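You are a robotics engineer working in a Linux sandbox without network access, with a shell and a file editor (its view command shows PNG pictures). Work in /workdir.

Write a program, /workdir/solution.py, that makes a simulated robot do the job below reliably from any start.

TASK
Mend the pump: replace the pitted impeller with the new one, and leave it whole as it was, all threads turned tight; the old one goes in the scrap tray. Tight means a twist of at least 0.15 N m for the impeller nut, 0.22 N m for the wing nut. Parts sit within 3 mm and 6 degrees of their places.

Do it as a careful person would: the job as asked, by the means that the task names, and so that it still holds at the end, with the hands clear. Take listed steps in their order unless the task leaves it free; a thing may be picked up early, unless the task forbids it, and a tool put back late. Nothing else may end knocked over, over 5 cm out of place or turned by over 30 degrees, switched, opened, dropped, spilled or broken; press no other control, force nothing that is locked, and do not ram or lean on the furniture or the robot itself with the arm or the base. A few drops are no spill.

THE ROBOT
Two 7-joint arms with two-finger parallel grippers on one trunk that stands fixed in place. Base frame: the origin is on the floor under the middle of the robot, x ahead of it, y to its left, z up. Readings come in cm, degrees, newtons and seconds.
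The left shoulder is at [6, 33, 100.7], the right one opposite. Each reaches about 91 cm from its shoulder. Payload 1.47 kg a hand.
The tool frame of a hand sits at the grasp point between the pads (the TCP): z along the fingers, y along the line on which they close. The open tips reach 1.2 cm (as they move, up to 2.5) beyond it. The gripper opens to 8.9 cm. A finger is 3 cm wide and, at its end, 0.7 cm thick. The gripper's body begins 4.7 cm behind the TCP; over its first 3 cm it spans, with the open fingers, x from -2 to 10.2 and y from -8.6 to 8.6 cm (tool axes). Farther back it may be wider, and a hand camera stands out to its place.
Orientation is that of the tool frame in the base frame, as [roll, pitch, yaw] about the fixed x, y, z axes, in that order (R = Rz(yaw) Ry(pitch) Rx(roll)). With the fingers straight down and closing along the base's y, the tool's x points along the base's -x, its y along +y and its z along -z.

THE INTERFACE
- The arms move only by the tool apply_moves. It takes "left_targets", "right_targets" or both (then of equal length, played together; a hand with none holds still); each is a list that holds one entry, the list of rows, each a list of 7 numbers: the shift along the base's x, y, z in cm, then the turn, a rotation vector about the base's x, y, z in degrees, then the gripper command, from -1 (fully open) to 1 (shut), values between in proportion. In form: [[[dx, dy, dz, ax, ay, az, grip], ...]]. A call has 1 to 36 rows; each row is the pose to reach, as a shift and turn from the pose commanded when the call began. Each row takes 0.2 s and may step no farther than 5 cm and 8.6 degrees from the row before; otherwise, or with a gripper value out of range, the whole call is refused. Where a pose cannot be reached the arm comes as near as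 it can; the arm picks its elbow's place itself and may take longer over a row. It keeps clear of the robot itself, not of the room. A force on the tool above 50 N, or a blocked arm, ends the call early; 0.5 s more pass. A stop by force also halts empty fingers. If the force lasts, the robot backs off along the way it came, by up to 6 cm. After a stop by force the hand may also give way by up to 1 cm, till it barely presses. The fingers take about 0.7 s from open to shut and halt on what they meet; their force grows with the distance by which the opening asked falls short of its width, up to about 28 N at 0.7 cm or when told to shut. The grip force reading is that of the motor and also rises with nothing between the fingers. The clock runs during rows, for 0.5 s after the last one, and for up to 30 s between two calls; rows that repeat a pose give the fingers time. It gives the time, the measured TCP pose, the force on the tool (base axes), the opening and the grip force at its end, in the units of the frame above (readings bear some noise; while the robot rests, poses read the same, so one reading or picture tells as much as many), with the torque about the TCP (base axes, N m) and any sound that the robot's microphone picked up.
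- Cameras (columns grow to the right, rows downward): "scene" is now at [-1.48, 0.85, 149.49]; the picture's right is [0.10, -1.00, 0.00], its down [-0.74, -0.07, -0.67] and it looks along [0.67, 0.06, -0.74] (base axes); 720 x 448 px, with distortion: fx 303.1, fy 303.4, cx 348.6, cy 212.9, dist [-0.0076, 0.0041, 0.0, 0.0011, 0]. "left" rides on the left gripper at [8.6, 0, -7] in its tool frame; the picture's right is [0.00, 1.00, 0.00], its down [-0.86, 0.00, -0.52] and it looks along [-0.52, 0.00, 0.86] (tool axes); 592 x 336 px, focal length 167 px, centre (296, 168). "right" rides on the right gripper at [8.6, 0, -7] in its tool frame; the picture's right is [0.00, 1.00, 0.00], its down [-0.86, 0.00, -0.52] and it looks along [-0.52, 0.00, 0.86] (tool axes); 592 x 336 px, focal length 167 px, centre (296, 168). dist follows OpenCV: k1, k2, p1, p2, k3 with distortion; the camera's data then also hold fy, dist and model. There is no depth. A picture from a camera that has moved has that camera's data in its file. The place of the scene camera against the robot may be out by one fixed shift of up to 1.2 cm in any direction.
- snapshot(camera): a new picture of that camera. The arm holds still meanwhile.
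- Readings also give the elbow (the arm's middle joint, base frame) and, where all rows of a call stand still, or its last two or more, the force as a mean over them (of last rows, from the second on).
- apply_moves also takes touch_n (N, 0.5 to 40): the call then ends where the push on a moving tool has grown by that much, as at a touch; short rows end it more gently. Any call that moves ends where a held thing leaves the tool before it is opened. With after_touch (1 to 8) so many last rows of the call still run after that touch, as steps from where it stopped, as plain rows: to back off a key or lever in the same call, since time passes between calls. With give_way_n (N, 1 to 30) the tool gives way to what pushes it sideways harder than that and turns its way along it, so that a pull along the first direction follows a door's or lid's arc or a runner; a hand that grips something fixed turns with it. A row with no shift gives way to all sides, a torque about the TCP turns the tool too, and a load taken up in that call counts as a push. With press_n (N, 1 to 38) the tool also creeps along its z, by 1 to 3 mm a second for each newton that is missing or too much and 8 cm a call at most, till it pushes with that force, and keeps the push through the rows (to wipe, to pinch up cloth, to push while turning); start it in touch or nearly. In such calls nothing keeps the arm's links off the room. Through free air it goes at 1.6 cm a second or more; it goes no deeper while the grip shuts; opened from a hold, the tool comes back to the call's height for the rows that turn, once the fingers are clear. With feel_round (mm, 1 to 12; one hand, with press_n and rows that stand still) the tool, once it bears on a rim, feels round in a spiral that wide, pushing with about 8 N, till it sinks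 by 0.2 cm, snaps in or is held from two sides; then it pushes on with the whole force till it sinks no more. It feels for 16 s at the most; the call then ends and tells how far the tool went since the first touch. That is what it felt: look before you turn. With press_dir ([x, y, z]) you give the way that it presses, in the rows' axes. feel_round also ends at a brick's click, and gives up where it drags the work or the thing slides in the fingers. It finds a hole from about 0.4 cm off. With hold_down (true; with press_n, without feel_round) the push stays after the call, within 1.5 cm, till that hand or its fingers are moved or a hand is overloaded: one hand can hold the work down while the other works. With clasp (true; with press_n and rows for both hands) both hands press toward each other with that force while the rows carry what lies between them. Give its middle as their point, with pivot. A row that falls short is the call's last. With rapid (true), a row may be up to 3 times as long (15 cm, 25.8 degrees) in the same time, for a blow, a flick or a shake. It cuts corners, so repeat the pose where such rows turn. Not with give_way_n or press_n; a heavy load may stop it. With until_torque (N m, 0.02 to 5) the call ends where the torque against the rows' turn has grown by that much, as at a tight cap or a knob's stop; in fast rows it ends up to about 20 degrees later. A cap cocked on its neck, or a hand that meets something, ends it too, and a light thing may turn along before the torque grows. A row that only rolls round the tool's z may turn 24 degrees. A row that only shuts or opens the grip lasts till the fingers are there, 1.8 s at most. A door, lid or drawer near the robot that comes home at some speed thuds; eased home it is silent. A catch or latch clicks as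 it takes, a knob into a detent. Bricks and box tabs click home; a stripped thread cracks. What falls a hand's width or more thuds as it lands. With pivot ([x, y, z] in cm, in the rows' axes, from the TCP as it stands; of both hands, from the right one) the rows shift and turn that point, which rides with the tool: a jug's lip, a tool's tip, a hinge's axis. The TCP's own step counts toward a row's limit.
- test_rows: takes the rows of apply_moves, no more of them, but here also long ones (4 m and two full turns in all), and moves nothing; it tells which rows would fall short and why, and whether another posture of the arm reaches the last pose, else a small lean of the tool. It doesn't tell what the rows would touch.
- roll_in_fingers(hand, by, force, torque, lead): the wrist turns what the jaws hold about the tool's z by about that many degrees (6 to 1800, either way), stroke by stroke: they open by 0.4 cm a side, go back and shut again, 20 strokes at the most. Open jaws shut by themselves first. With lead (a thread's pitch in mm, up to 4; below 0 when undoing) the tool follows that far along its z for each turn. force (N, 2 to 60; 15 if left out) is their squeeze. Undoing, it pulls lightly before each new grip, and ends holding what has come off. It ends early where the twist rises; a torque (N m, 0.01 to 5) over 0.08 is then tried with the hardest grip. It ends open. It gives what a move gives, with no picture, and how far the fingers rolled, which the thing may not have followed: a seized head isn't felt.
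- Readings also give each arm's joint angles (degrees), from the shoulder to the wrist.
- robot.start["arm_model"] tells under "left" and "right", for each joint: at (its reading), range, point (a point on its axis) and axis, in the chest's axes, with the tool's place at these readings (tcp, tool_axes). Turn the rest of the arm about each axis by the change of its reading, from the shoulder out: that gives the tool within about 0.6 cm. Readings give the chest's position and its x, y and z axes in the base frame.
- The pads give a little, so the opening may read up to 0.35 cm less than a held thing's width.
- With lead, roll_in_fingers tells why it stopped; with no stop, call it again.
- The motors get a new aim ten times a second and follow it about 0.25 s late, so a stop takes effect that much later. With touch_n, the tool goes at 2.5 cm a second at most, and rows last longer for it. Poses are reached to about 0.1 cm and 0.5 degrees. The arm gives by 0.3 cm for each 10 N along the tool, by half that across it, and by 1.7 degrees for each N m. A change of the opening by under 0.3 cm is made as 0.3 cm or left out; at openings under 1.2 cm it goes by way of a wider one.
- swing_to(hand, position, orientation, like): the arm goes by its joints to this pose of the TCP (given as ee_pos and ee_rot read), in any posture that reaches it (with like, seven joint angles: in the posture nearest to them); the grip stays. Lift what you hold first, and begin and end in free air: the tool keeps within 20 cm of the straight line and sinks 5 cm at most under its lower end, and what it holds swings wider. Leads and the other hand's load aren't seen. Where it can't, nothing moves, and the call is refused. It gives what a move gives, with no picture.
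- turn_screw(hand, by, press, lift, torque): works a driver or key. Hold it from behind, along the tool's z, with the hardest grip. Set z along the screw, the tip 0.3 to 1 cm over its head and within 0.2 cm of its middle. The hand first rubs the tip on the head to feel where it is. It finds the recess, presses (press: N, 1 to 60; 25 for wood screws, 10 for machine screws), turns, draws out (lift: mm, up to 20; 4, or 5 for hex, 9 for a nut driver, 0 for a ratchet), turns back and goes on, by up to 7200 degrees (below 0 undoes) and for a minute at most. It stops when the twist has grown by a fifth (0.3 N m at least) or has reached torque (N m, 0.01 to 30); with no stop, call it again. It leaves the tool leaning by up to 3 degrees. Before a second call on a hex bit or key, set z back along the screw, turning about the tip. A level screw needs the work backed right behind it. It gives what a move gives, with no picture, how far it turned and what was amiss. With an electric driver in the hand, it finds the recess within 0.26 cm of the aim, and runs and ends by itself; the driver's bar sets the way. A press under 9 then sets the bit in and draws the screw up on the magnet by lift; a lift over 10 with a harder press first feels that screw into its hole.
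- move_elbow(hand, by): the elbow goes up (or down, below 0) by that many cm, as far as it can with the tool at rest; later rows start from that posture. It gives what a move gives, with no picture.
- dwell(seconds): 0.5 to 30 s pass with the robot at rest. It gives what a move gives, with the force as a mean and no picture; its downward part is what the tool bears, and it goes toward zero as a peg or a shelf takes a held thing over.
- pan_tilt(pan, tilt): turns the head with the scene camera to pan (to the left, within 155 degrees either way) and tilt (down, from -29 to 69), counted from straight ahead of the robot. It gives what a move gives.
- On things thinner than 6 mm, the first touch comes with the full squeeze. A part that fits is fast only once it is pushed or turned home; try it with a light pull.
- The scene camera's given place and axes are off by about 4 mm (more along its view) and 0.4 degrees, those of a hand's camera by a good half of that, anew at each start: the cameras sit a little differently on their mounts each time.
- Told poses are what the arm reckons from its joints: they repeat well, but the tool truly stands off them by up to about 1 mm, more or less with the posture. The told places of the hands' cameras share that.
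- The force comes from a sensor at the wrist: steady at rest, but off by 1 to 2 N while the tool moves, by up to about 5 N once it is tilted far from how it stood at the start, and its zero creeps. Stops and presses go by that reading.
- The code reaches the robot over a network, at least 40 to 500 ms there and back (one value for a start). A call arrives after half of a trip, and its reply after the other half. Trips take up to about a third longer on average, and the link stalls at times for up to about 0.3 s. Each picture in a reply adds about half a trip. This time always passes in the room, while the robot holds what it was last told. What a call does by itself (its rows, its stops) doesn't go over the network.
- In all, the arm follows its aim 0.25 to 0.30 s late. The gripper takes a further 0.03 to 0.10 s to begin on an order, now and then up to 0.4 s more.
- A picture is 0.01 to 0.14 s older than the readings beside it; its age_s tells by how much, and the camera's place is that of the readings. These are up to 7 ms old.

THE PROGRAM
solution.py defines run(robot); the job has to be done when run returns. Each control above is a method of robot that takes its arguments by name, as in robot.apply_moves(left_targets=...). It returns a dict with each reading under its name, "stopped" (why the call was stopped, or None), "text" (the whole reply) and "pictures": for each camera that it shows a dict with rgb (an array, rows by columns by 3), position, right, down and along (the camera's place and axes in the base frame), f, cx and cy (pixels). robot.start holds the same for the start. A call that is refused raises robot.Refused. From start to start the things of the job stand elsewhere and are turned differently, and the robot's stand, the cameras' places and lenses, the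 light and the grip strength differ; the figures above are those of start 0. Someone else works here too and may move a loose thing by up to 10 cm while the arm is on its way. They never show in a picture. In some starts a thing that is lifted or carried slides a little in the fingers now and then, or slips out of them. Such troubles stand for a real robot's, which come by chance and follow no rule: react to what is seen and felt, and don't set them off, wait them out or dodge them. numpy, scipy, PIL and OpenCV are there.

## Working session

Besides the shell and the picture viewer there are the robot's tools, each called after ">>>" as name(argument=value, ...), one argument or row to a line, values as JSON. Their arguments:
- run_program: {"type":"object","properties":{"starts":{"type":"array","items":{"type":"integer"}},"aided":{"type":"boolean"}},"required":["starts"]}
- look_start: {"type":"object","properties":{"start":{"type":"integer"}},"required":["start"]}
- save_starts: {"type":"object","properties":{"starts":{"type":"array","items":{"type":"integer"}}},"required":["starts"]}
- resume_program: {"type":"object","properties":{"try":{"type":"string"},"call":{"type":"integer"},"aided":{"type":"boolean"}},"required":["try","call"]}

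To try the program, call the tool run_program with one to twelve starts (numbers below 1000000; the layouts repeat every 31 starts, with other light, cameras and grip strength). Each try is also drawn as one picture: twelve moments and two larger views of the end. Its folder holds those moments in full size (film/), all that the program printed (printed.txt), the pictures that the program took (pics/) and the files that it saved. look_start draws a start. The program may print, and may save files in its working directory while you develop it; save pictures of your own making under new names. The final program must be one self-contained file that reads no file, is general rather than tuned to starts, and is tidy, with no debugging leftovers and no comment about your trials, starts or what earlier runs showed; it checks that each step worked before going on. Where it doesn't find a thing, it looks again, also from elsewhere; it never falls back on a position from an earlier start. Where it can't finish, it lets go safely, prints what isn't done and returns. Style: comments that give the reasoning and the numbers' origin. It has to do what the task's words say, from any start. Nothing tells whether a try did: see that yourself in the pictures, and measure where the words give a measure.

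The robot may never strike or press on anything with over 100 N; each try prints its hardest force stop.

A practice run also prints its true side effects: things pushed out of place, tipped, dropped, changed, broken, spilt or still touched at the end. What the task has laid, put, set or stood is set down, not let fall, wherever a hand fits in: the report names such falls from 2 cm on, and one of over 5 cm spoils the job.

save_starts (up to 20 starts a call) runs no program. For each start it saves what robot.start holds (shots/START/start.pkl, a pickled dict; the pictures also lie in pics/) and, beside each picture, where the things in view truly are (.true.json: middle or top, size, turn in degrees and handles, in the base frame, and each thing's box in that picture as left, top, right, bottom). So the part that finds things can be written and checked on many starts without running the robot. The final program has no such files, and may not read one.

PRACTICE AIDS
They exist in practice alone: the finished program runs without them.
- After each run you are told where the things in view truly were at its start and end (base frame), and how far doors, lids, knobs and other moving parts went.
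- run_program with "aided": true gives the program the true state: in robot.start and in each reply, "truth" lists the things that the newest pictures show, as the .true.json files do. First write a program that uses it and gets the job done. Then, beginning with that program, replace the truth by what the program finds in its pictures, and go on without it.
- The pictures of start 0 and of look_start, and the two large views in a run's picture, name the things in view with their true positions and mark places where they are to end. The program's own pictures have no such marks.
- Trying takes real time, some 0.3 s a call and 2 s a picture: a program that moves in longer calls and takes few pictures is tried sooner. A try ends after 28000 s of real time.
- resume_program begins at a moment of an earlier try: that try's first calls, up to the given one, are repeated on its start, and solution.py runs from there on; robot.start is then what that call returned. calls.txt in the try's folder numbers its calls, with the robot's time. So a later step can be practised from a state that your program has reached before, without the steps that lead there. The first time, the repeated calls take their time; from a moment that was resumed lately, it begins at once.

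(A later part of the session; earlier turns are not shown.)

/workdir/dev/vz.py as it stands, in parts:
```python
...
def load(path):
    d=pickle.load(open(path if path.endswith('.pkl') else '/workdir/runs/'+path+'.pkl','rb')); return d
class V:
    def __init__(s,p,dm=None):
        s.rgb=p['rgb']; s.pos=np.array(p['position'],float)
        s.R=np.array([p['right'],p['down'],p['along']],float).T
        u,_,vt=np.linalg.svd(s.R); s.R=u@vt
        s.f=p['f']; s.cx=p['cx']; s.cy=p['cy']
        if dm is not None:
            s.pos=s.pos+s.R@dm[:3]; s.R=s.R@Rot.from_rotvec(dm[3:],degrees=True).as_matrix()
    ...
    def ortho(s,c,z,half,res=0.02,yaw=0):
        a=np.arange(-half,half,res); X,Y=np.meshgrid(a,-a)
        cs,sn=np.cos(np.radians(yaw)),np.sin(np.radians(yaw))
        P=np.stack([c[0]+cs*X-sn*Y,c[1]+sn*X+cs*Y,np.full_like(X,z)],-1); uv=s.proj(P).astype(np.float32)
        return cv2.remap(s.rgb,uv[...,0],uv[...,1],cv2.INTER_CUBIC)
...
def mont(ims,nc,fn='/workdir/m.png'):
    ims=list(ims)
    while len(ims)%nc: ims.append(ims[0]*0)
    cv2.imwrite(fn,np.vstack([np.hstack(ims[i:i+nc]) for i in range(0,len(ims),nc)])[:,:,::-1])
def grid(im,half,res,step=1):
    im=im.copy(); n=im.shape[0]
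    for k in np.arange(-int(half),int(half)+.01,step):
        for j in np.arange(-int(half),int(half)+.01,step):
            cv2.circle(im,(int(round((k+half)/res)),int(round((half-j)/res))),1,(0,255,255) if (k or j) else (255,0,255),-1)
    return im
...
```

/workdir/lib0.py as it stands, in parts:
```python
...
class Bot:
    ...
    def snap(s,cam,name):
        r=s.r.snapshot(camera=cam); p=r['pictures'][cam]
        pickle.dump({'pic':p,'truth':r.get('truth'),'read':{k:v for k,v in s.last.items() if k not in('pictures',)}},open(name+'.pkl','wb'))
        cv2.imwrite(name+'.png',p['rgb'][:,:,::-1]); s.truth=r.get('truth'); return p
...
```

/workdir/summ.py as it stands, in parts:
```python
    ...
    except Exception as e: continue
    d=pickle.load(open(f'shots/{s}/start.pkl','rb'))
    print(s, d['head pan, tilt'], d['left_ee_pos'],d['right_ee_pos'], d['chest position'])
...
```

View /workdir/m.png

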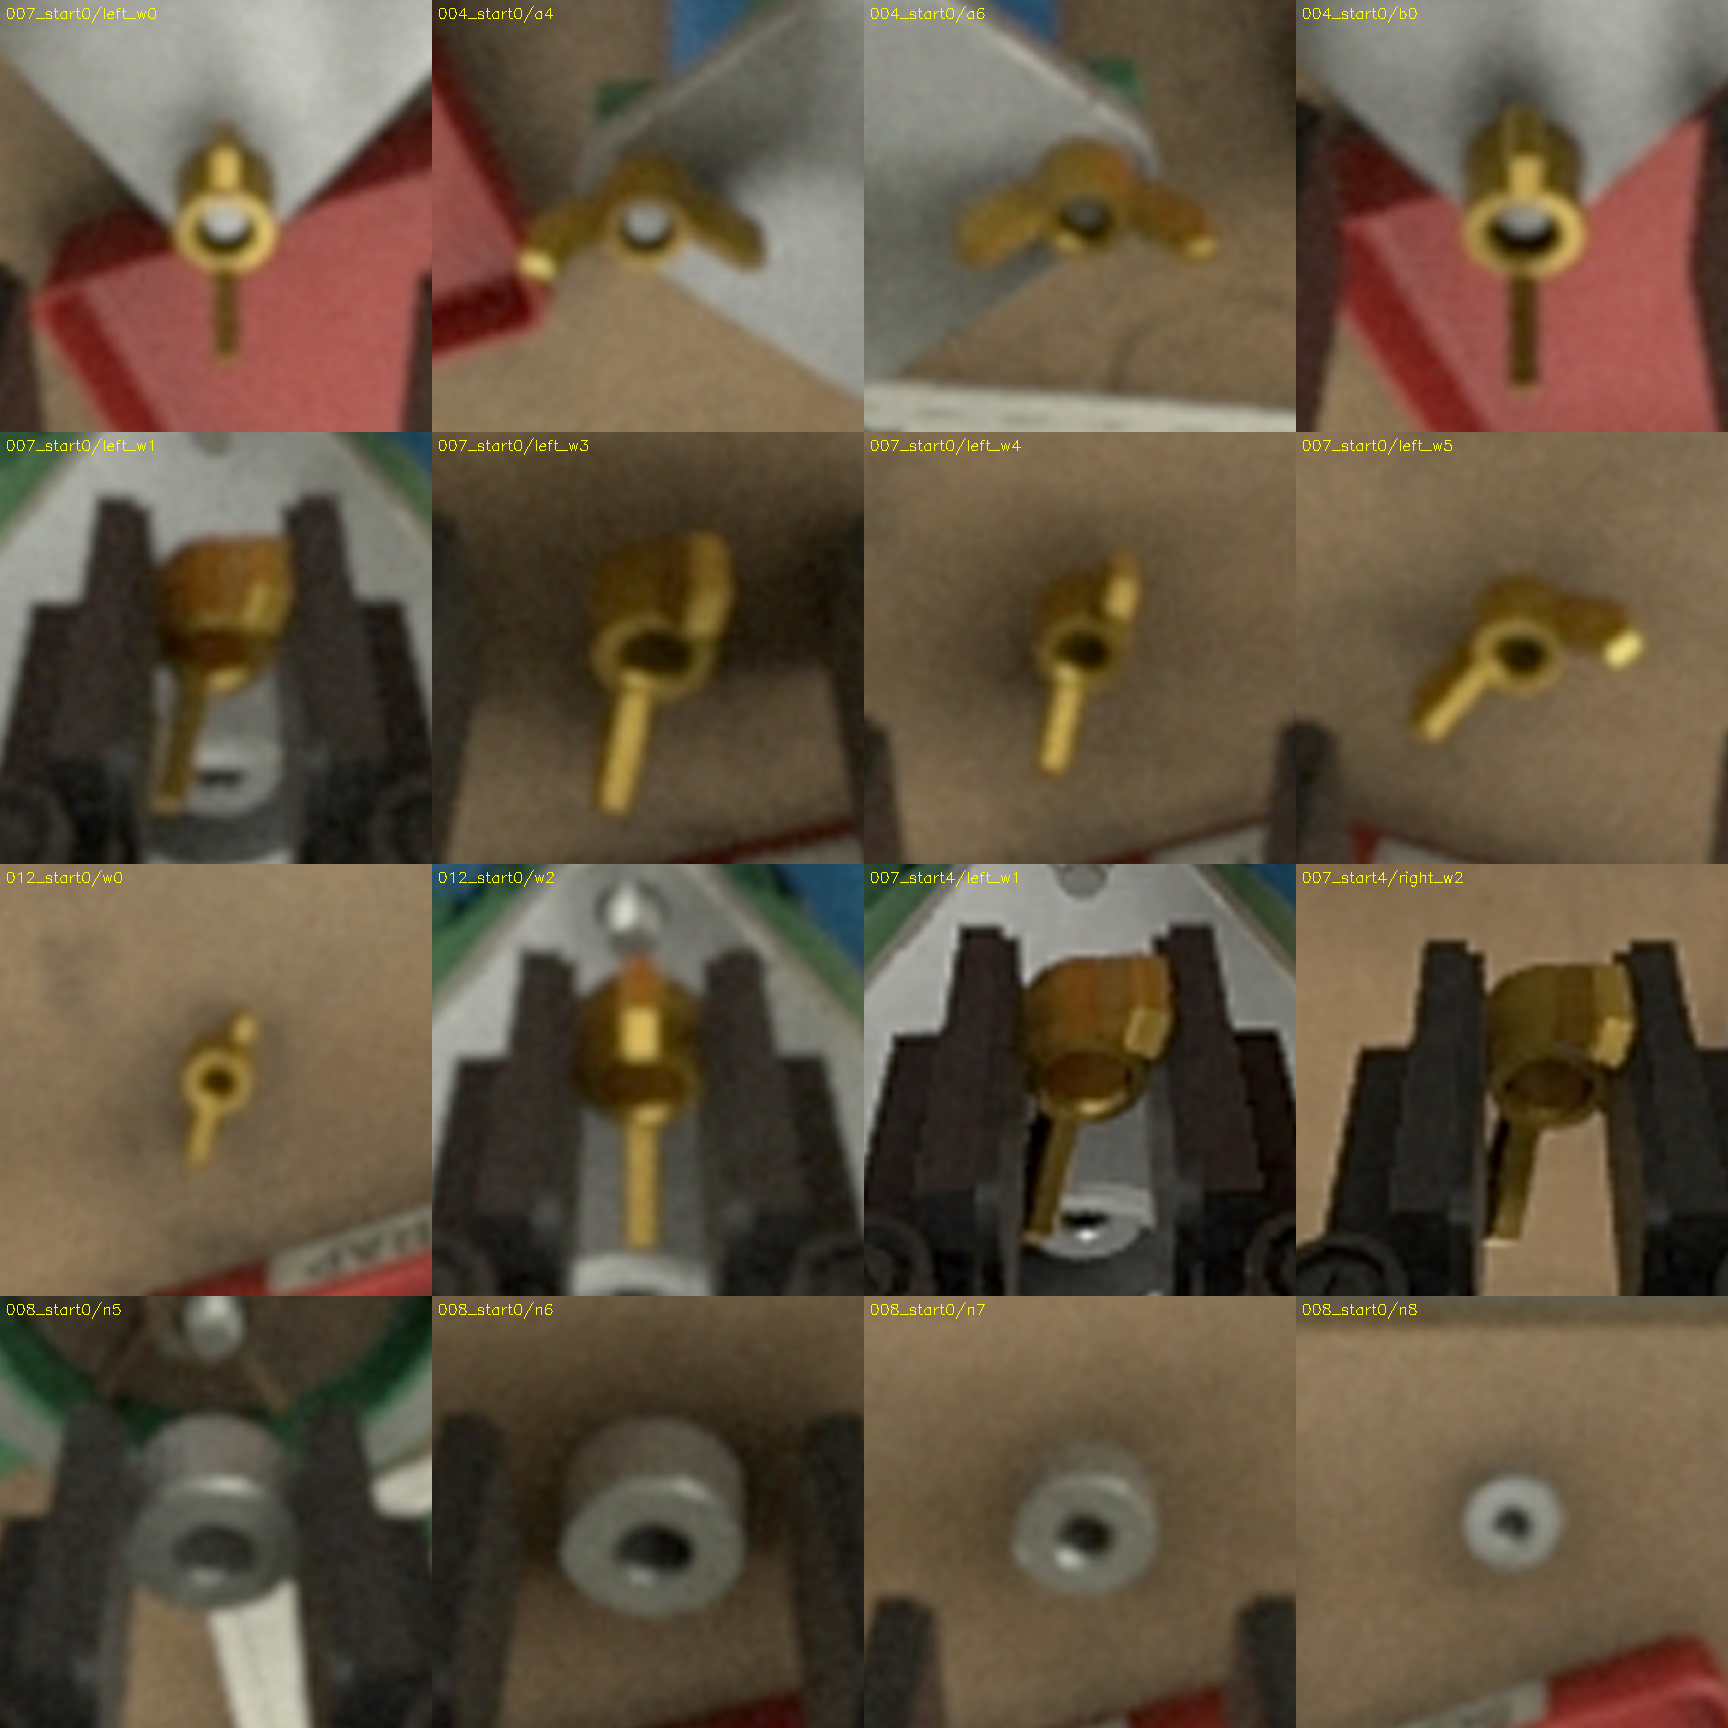

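```bash
cd /workdir && cat > dev/t1.py <<'EOF'
import sys; sys.path.insert(0,'dev')
from vz import *
import json
def proj(p,P):
    R=np.array([p['right'],p['down'],p['along']],float).T
    q=(P-np.array(p['position']))@R; x=q[...,0]/q[...,2]; y=q[...,1]/q[...,2]
    k1,k2,p1,p2,k3=p.get('dist',[0]*5); r=x*x+y*y; g=1+r*(k1+r*(k2+r*k3))
    return np.stack([p['cx']+p['f']*(x*g+2*p1*x*y+p2*(r+2*x*x)),p['cy']+p.get('fy',p['f'])*(y*g+p1*(r+2*y*y)+2*p2*x*y)],-1)
ims=[]
for s in range(31):
    d=pickle.load(open(f'shots/{s}/start.pkl','rb')); p=d['pictures']['scene']
    X,Y=np.meshgrid(np.arange(105,40,-.3),np.arange(70,-70,-.3),indexing='ij')
    uv=proj(p,np.stack([X,Y,X*0+74],-1)).astype(np.float32)
    o=cv2.remap(p['rgb'],uv[...,0],uv[...,1],cv2.INTER_LINEAR)
    f=cv2.GaussianBlur(o.astype(np.float32),(0,0),1)+4
    u=np.log(f[...,0]/f[...,1]); v=np.log(f[...,1]/f[...,2])
    m=(X>50)&(X<62)&(abs(Y)<35)
    print(s,'bench',np.median(o[m],0),round(float(np.median(u[m])),2),round(float(np.median(v[m])),2),'sd',np.percentile(u[m],[20,80])-np.median(u[m]),np.percentile(v[m],[20,80])-np.median(v[m]))
    cv2.putText(o,str(s),(5,18),0,0.6,(255,255,0),2); ims.append(o)
mont(ims,4)
EOF
python dev/t1.py
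```

```text
0 bench [117.  96.  67.] 0.18 0.34 sd [-0.01   0.012] [-0.017  0.019]
1 bench [121.  95.  65.] 0.23 0.35 sd [-0.01  0.01] [-0.016  0.015]
2 bench [112.  86.  58.] 0.24 0.37 sd [-0.009  0.009] [-0.016  0.014]
3 bench [122.  96.  66.] 0.23 0.36 sd [-0.007  0.006] [-0.011  0.012]
4 bench [121.  96.  67.] 0.22 0.35 sd [-0.007  0.009] [-0.011  0.012]
5 bench [132. 104.  72.] 0.23 0.35 sd [-0.009  0.009] [-0.014  0.012]
6 bench [105.  76.  50.] 0.3 0.38 sd [-0.009  0.014] [-0.016  0.016]
7 bench [118.  95.  68.] 0.19 0.31 sd [-0.01   0.051] [-0.02   0.015]
8 bench [142. 110.  77.] 0.24 0.35 sd [-0.007  0.007] [-0.01   0.012]
9 bench [154. 125.  87.] 0.2 0.35 sd [-0.007  0.007] [-0.01   0.012]
10 bench [111.  87.  60.] 0.22 0.34 sd [-0.008  0.009] [-0.016  0.013]
11 bench [118.  96.  65.] 0.19 0.38 sd [-0.008  0.009] [-0.013  0.015]
12 bench [128. 107.  77.] 0.17 0.32 sd [-0.007  0.007] [-0.011  0.01 ]
13 bench [142. 117.  85.] 0.19 0.31 sd [-0.007  0.007] [-0.01   0.012]
14 bench [138. 112.  80.] 0.21 0.32 sd [-0.006  0.007] [-0.01  0.01]
15 bench [117.  92.  60.] 0.24 0.4 sd [-0.008  0.007] [-0.011  0.012]
16 bench [113.  94.  73.] 0.16 0.24 sd [-0.009  0.019] [-0.019  0.015]
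17 bench [134. 108.  78.] 0.2 0.31 sd [-0.007  0.008] [-0.012  0.012]
18 bench [125.  98.  68.] 0.24 0.35 sd [-0.007  0.007] [-0.012  0.013]
19 bench [129. 100.  72.] 0.22 0.31 sd [-0.01   0.171] [-0.072  0.015]
20 bench [161. 121.  80.] 0.27 0.41 sd [-0.007  0.007] [-0.011  0.012]
21 bench [108.  91.  67.] 0.15 0.29 sd [-0.008  0.011] [-0.017  0.012]
22 bench [122.  99.  71.] 0.2 0.32 sd [-0.007  0.008] [-0.01   0.011]
23 bench [126. 106.  78.] 0.16 0.29 sd [-0.009  0.011] [-0.015  0.011]
24 bench [146. 112.  74.] 0.25 0.4 sd [-0.009  0.014] [-0.014  0.018]
25 bench [124.  97.  66.] 0.23 0.37 sd [-0.007  0.007] [-0.011  0.011]
26 bench [100.  83.  60.] 0.17 0.3 sd [-0.01   0.015] [-0.02   0.015]
27 bench [132. 104.  75.] 0.23 0.32 sd [-0.006  0.007] [-0.012  0.012]
28 bench [148. 111.  72.] 0.28 0.41 sd [-0.008  0.009] [-0.013  0.013]
29 bench [150. 115.  81.] 0.26 0.33 sd [-0.008  0.009] [-0.013  0.013]
30 bench [131. 101.  72.] 0.25 0.33 sd [-0.007  0.006] [-0.011  0.011]
```

View /workdir/m.png

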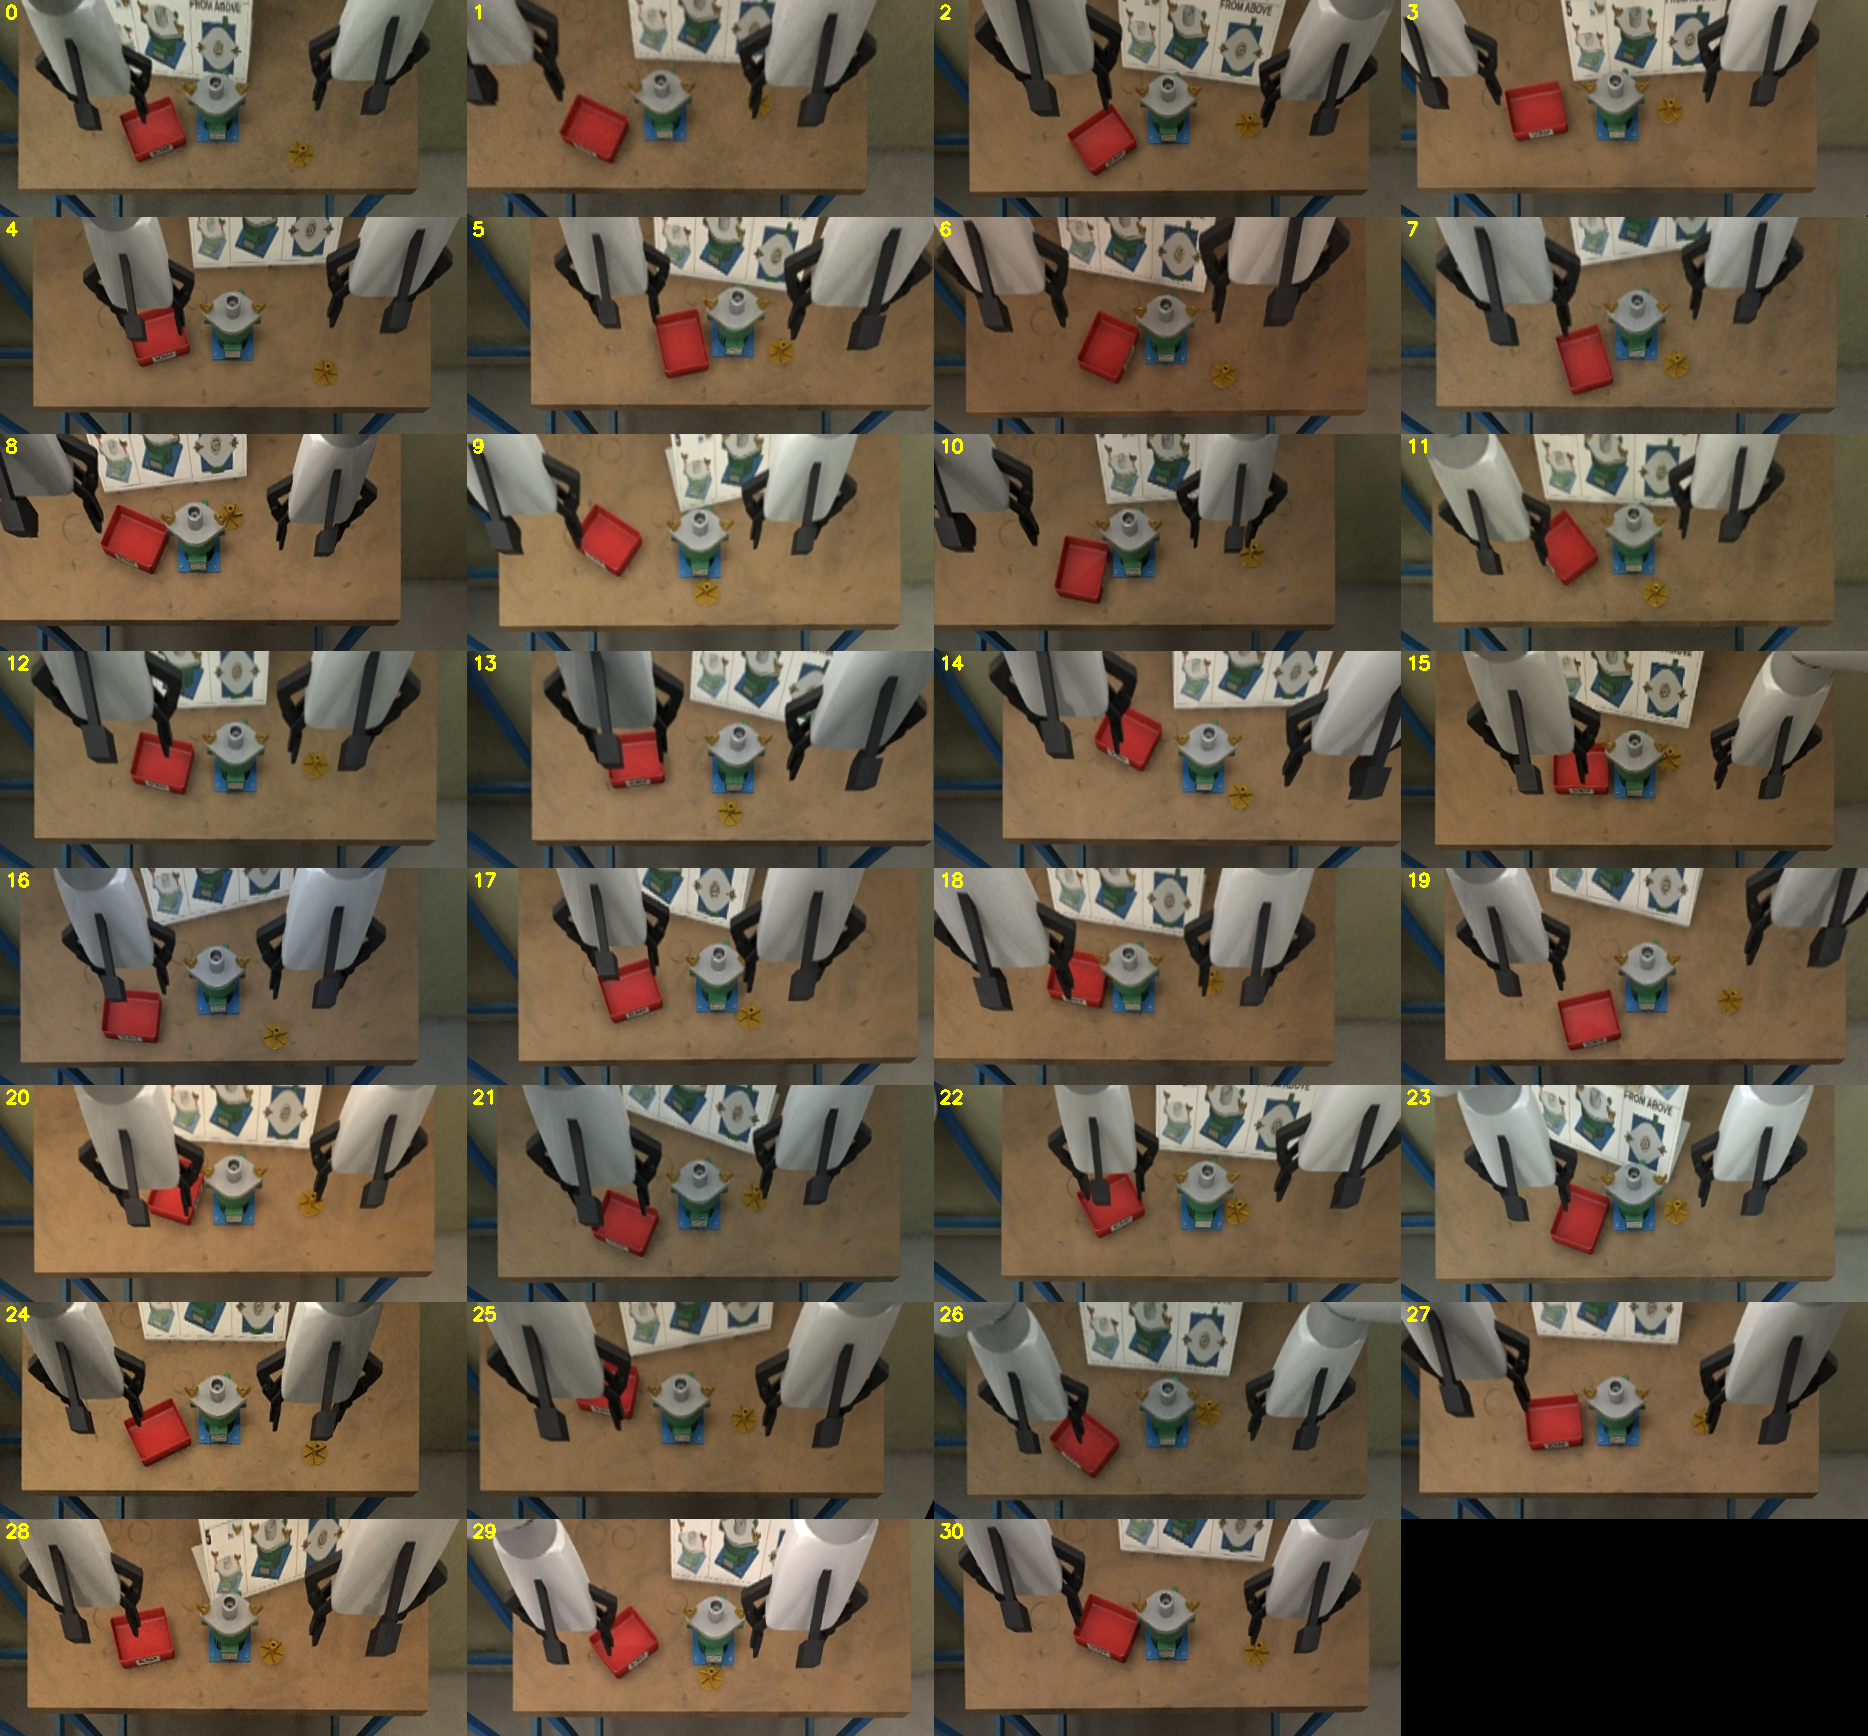

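```bash
mkdir -p /workdir/src && cd /workdir && python - <<'EOF'
import sys; sys.path.insert(0,'dev')
from vz import *
ims=[]
for n in ['004_start0/a0','004_start0/a1','004_start0/a2','004_start0/a3']:
    v=V(load(n)['pic']); ims.append(grid(v.ortho([68,5],82.3,9,0.03,0),9,0.03))
for n,z in [('007_start0/n0',81.4),('009_start0/e1',81.4)]:
    v=V(load(n)['pic']); ims.append(grid(v.ortho([68,5],z,9,0.03,0),9,0.03))
for n,z in [('003_start0/a10',75.05),('003_start0/a9',75.05)]:
    v=V(load(n)['pic']); ims.append(grid(v.ortho([58,-19.8],z,4.5,0.015,-58),4.5,0.015))
v=V(load('007_start0/n0')['pic']); ims.append(grid(v.ortho([68,5],74.8,9,0.03,0),9,0.03))
mont(ims,3)
EOF
```

```text
(no output)
```

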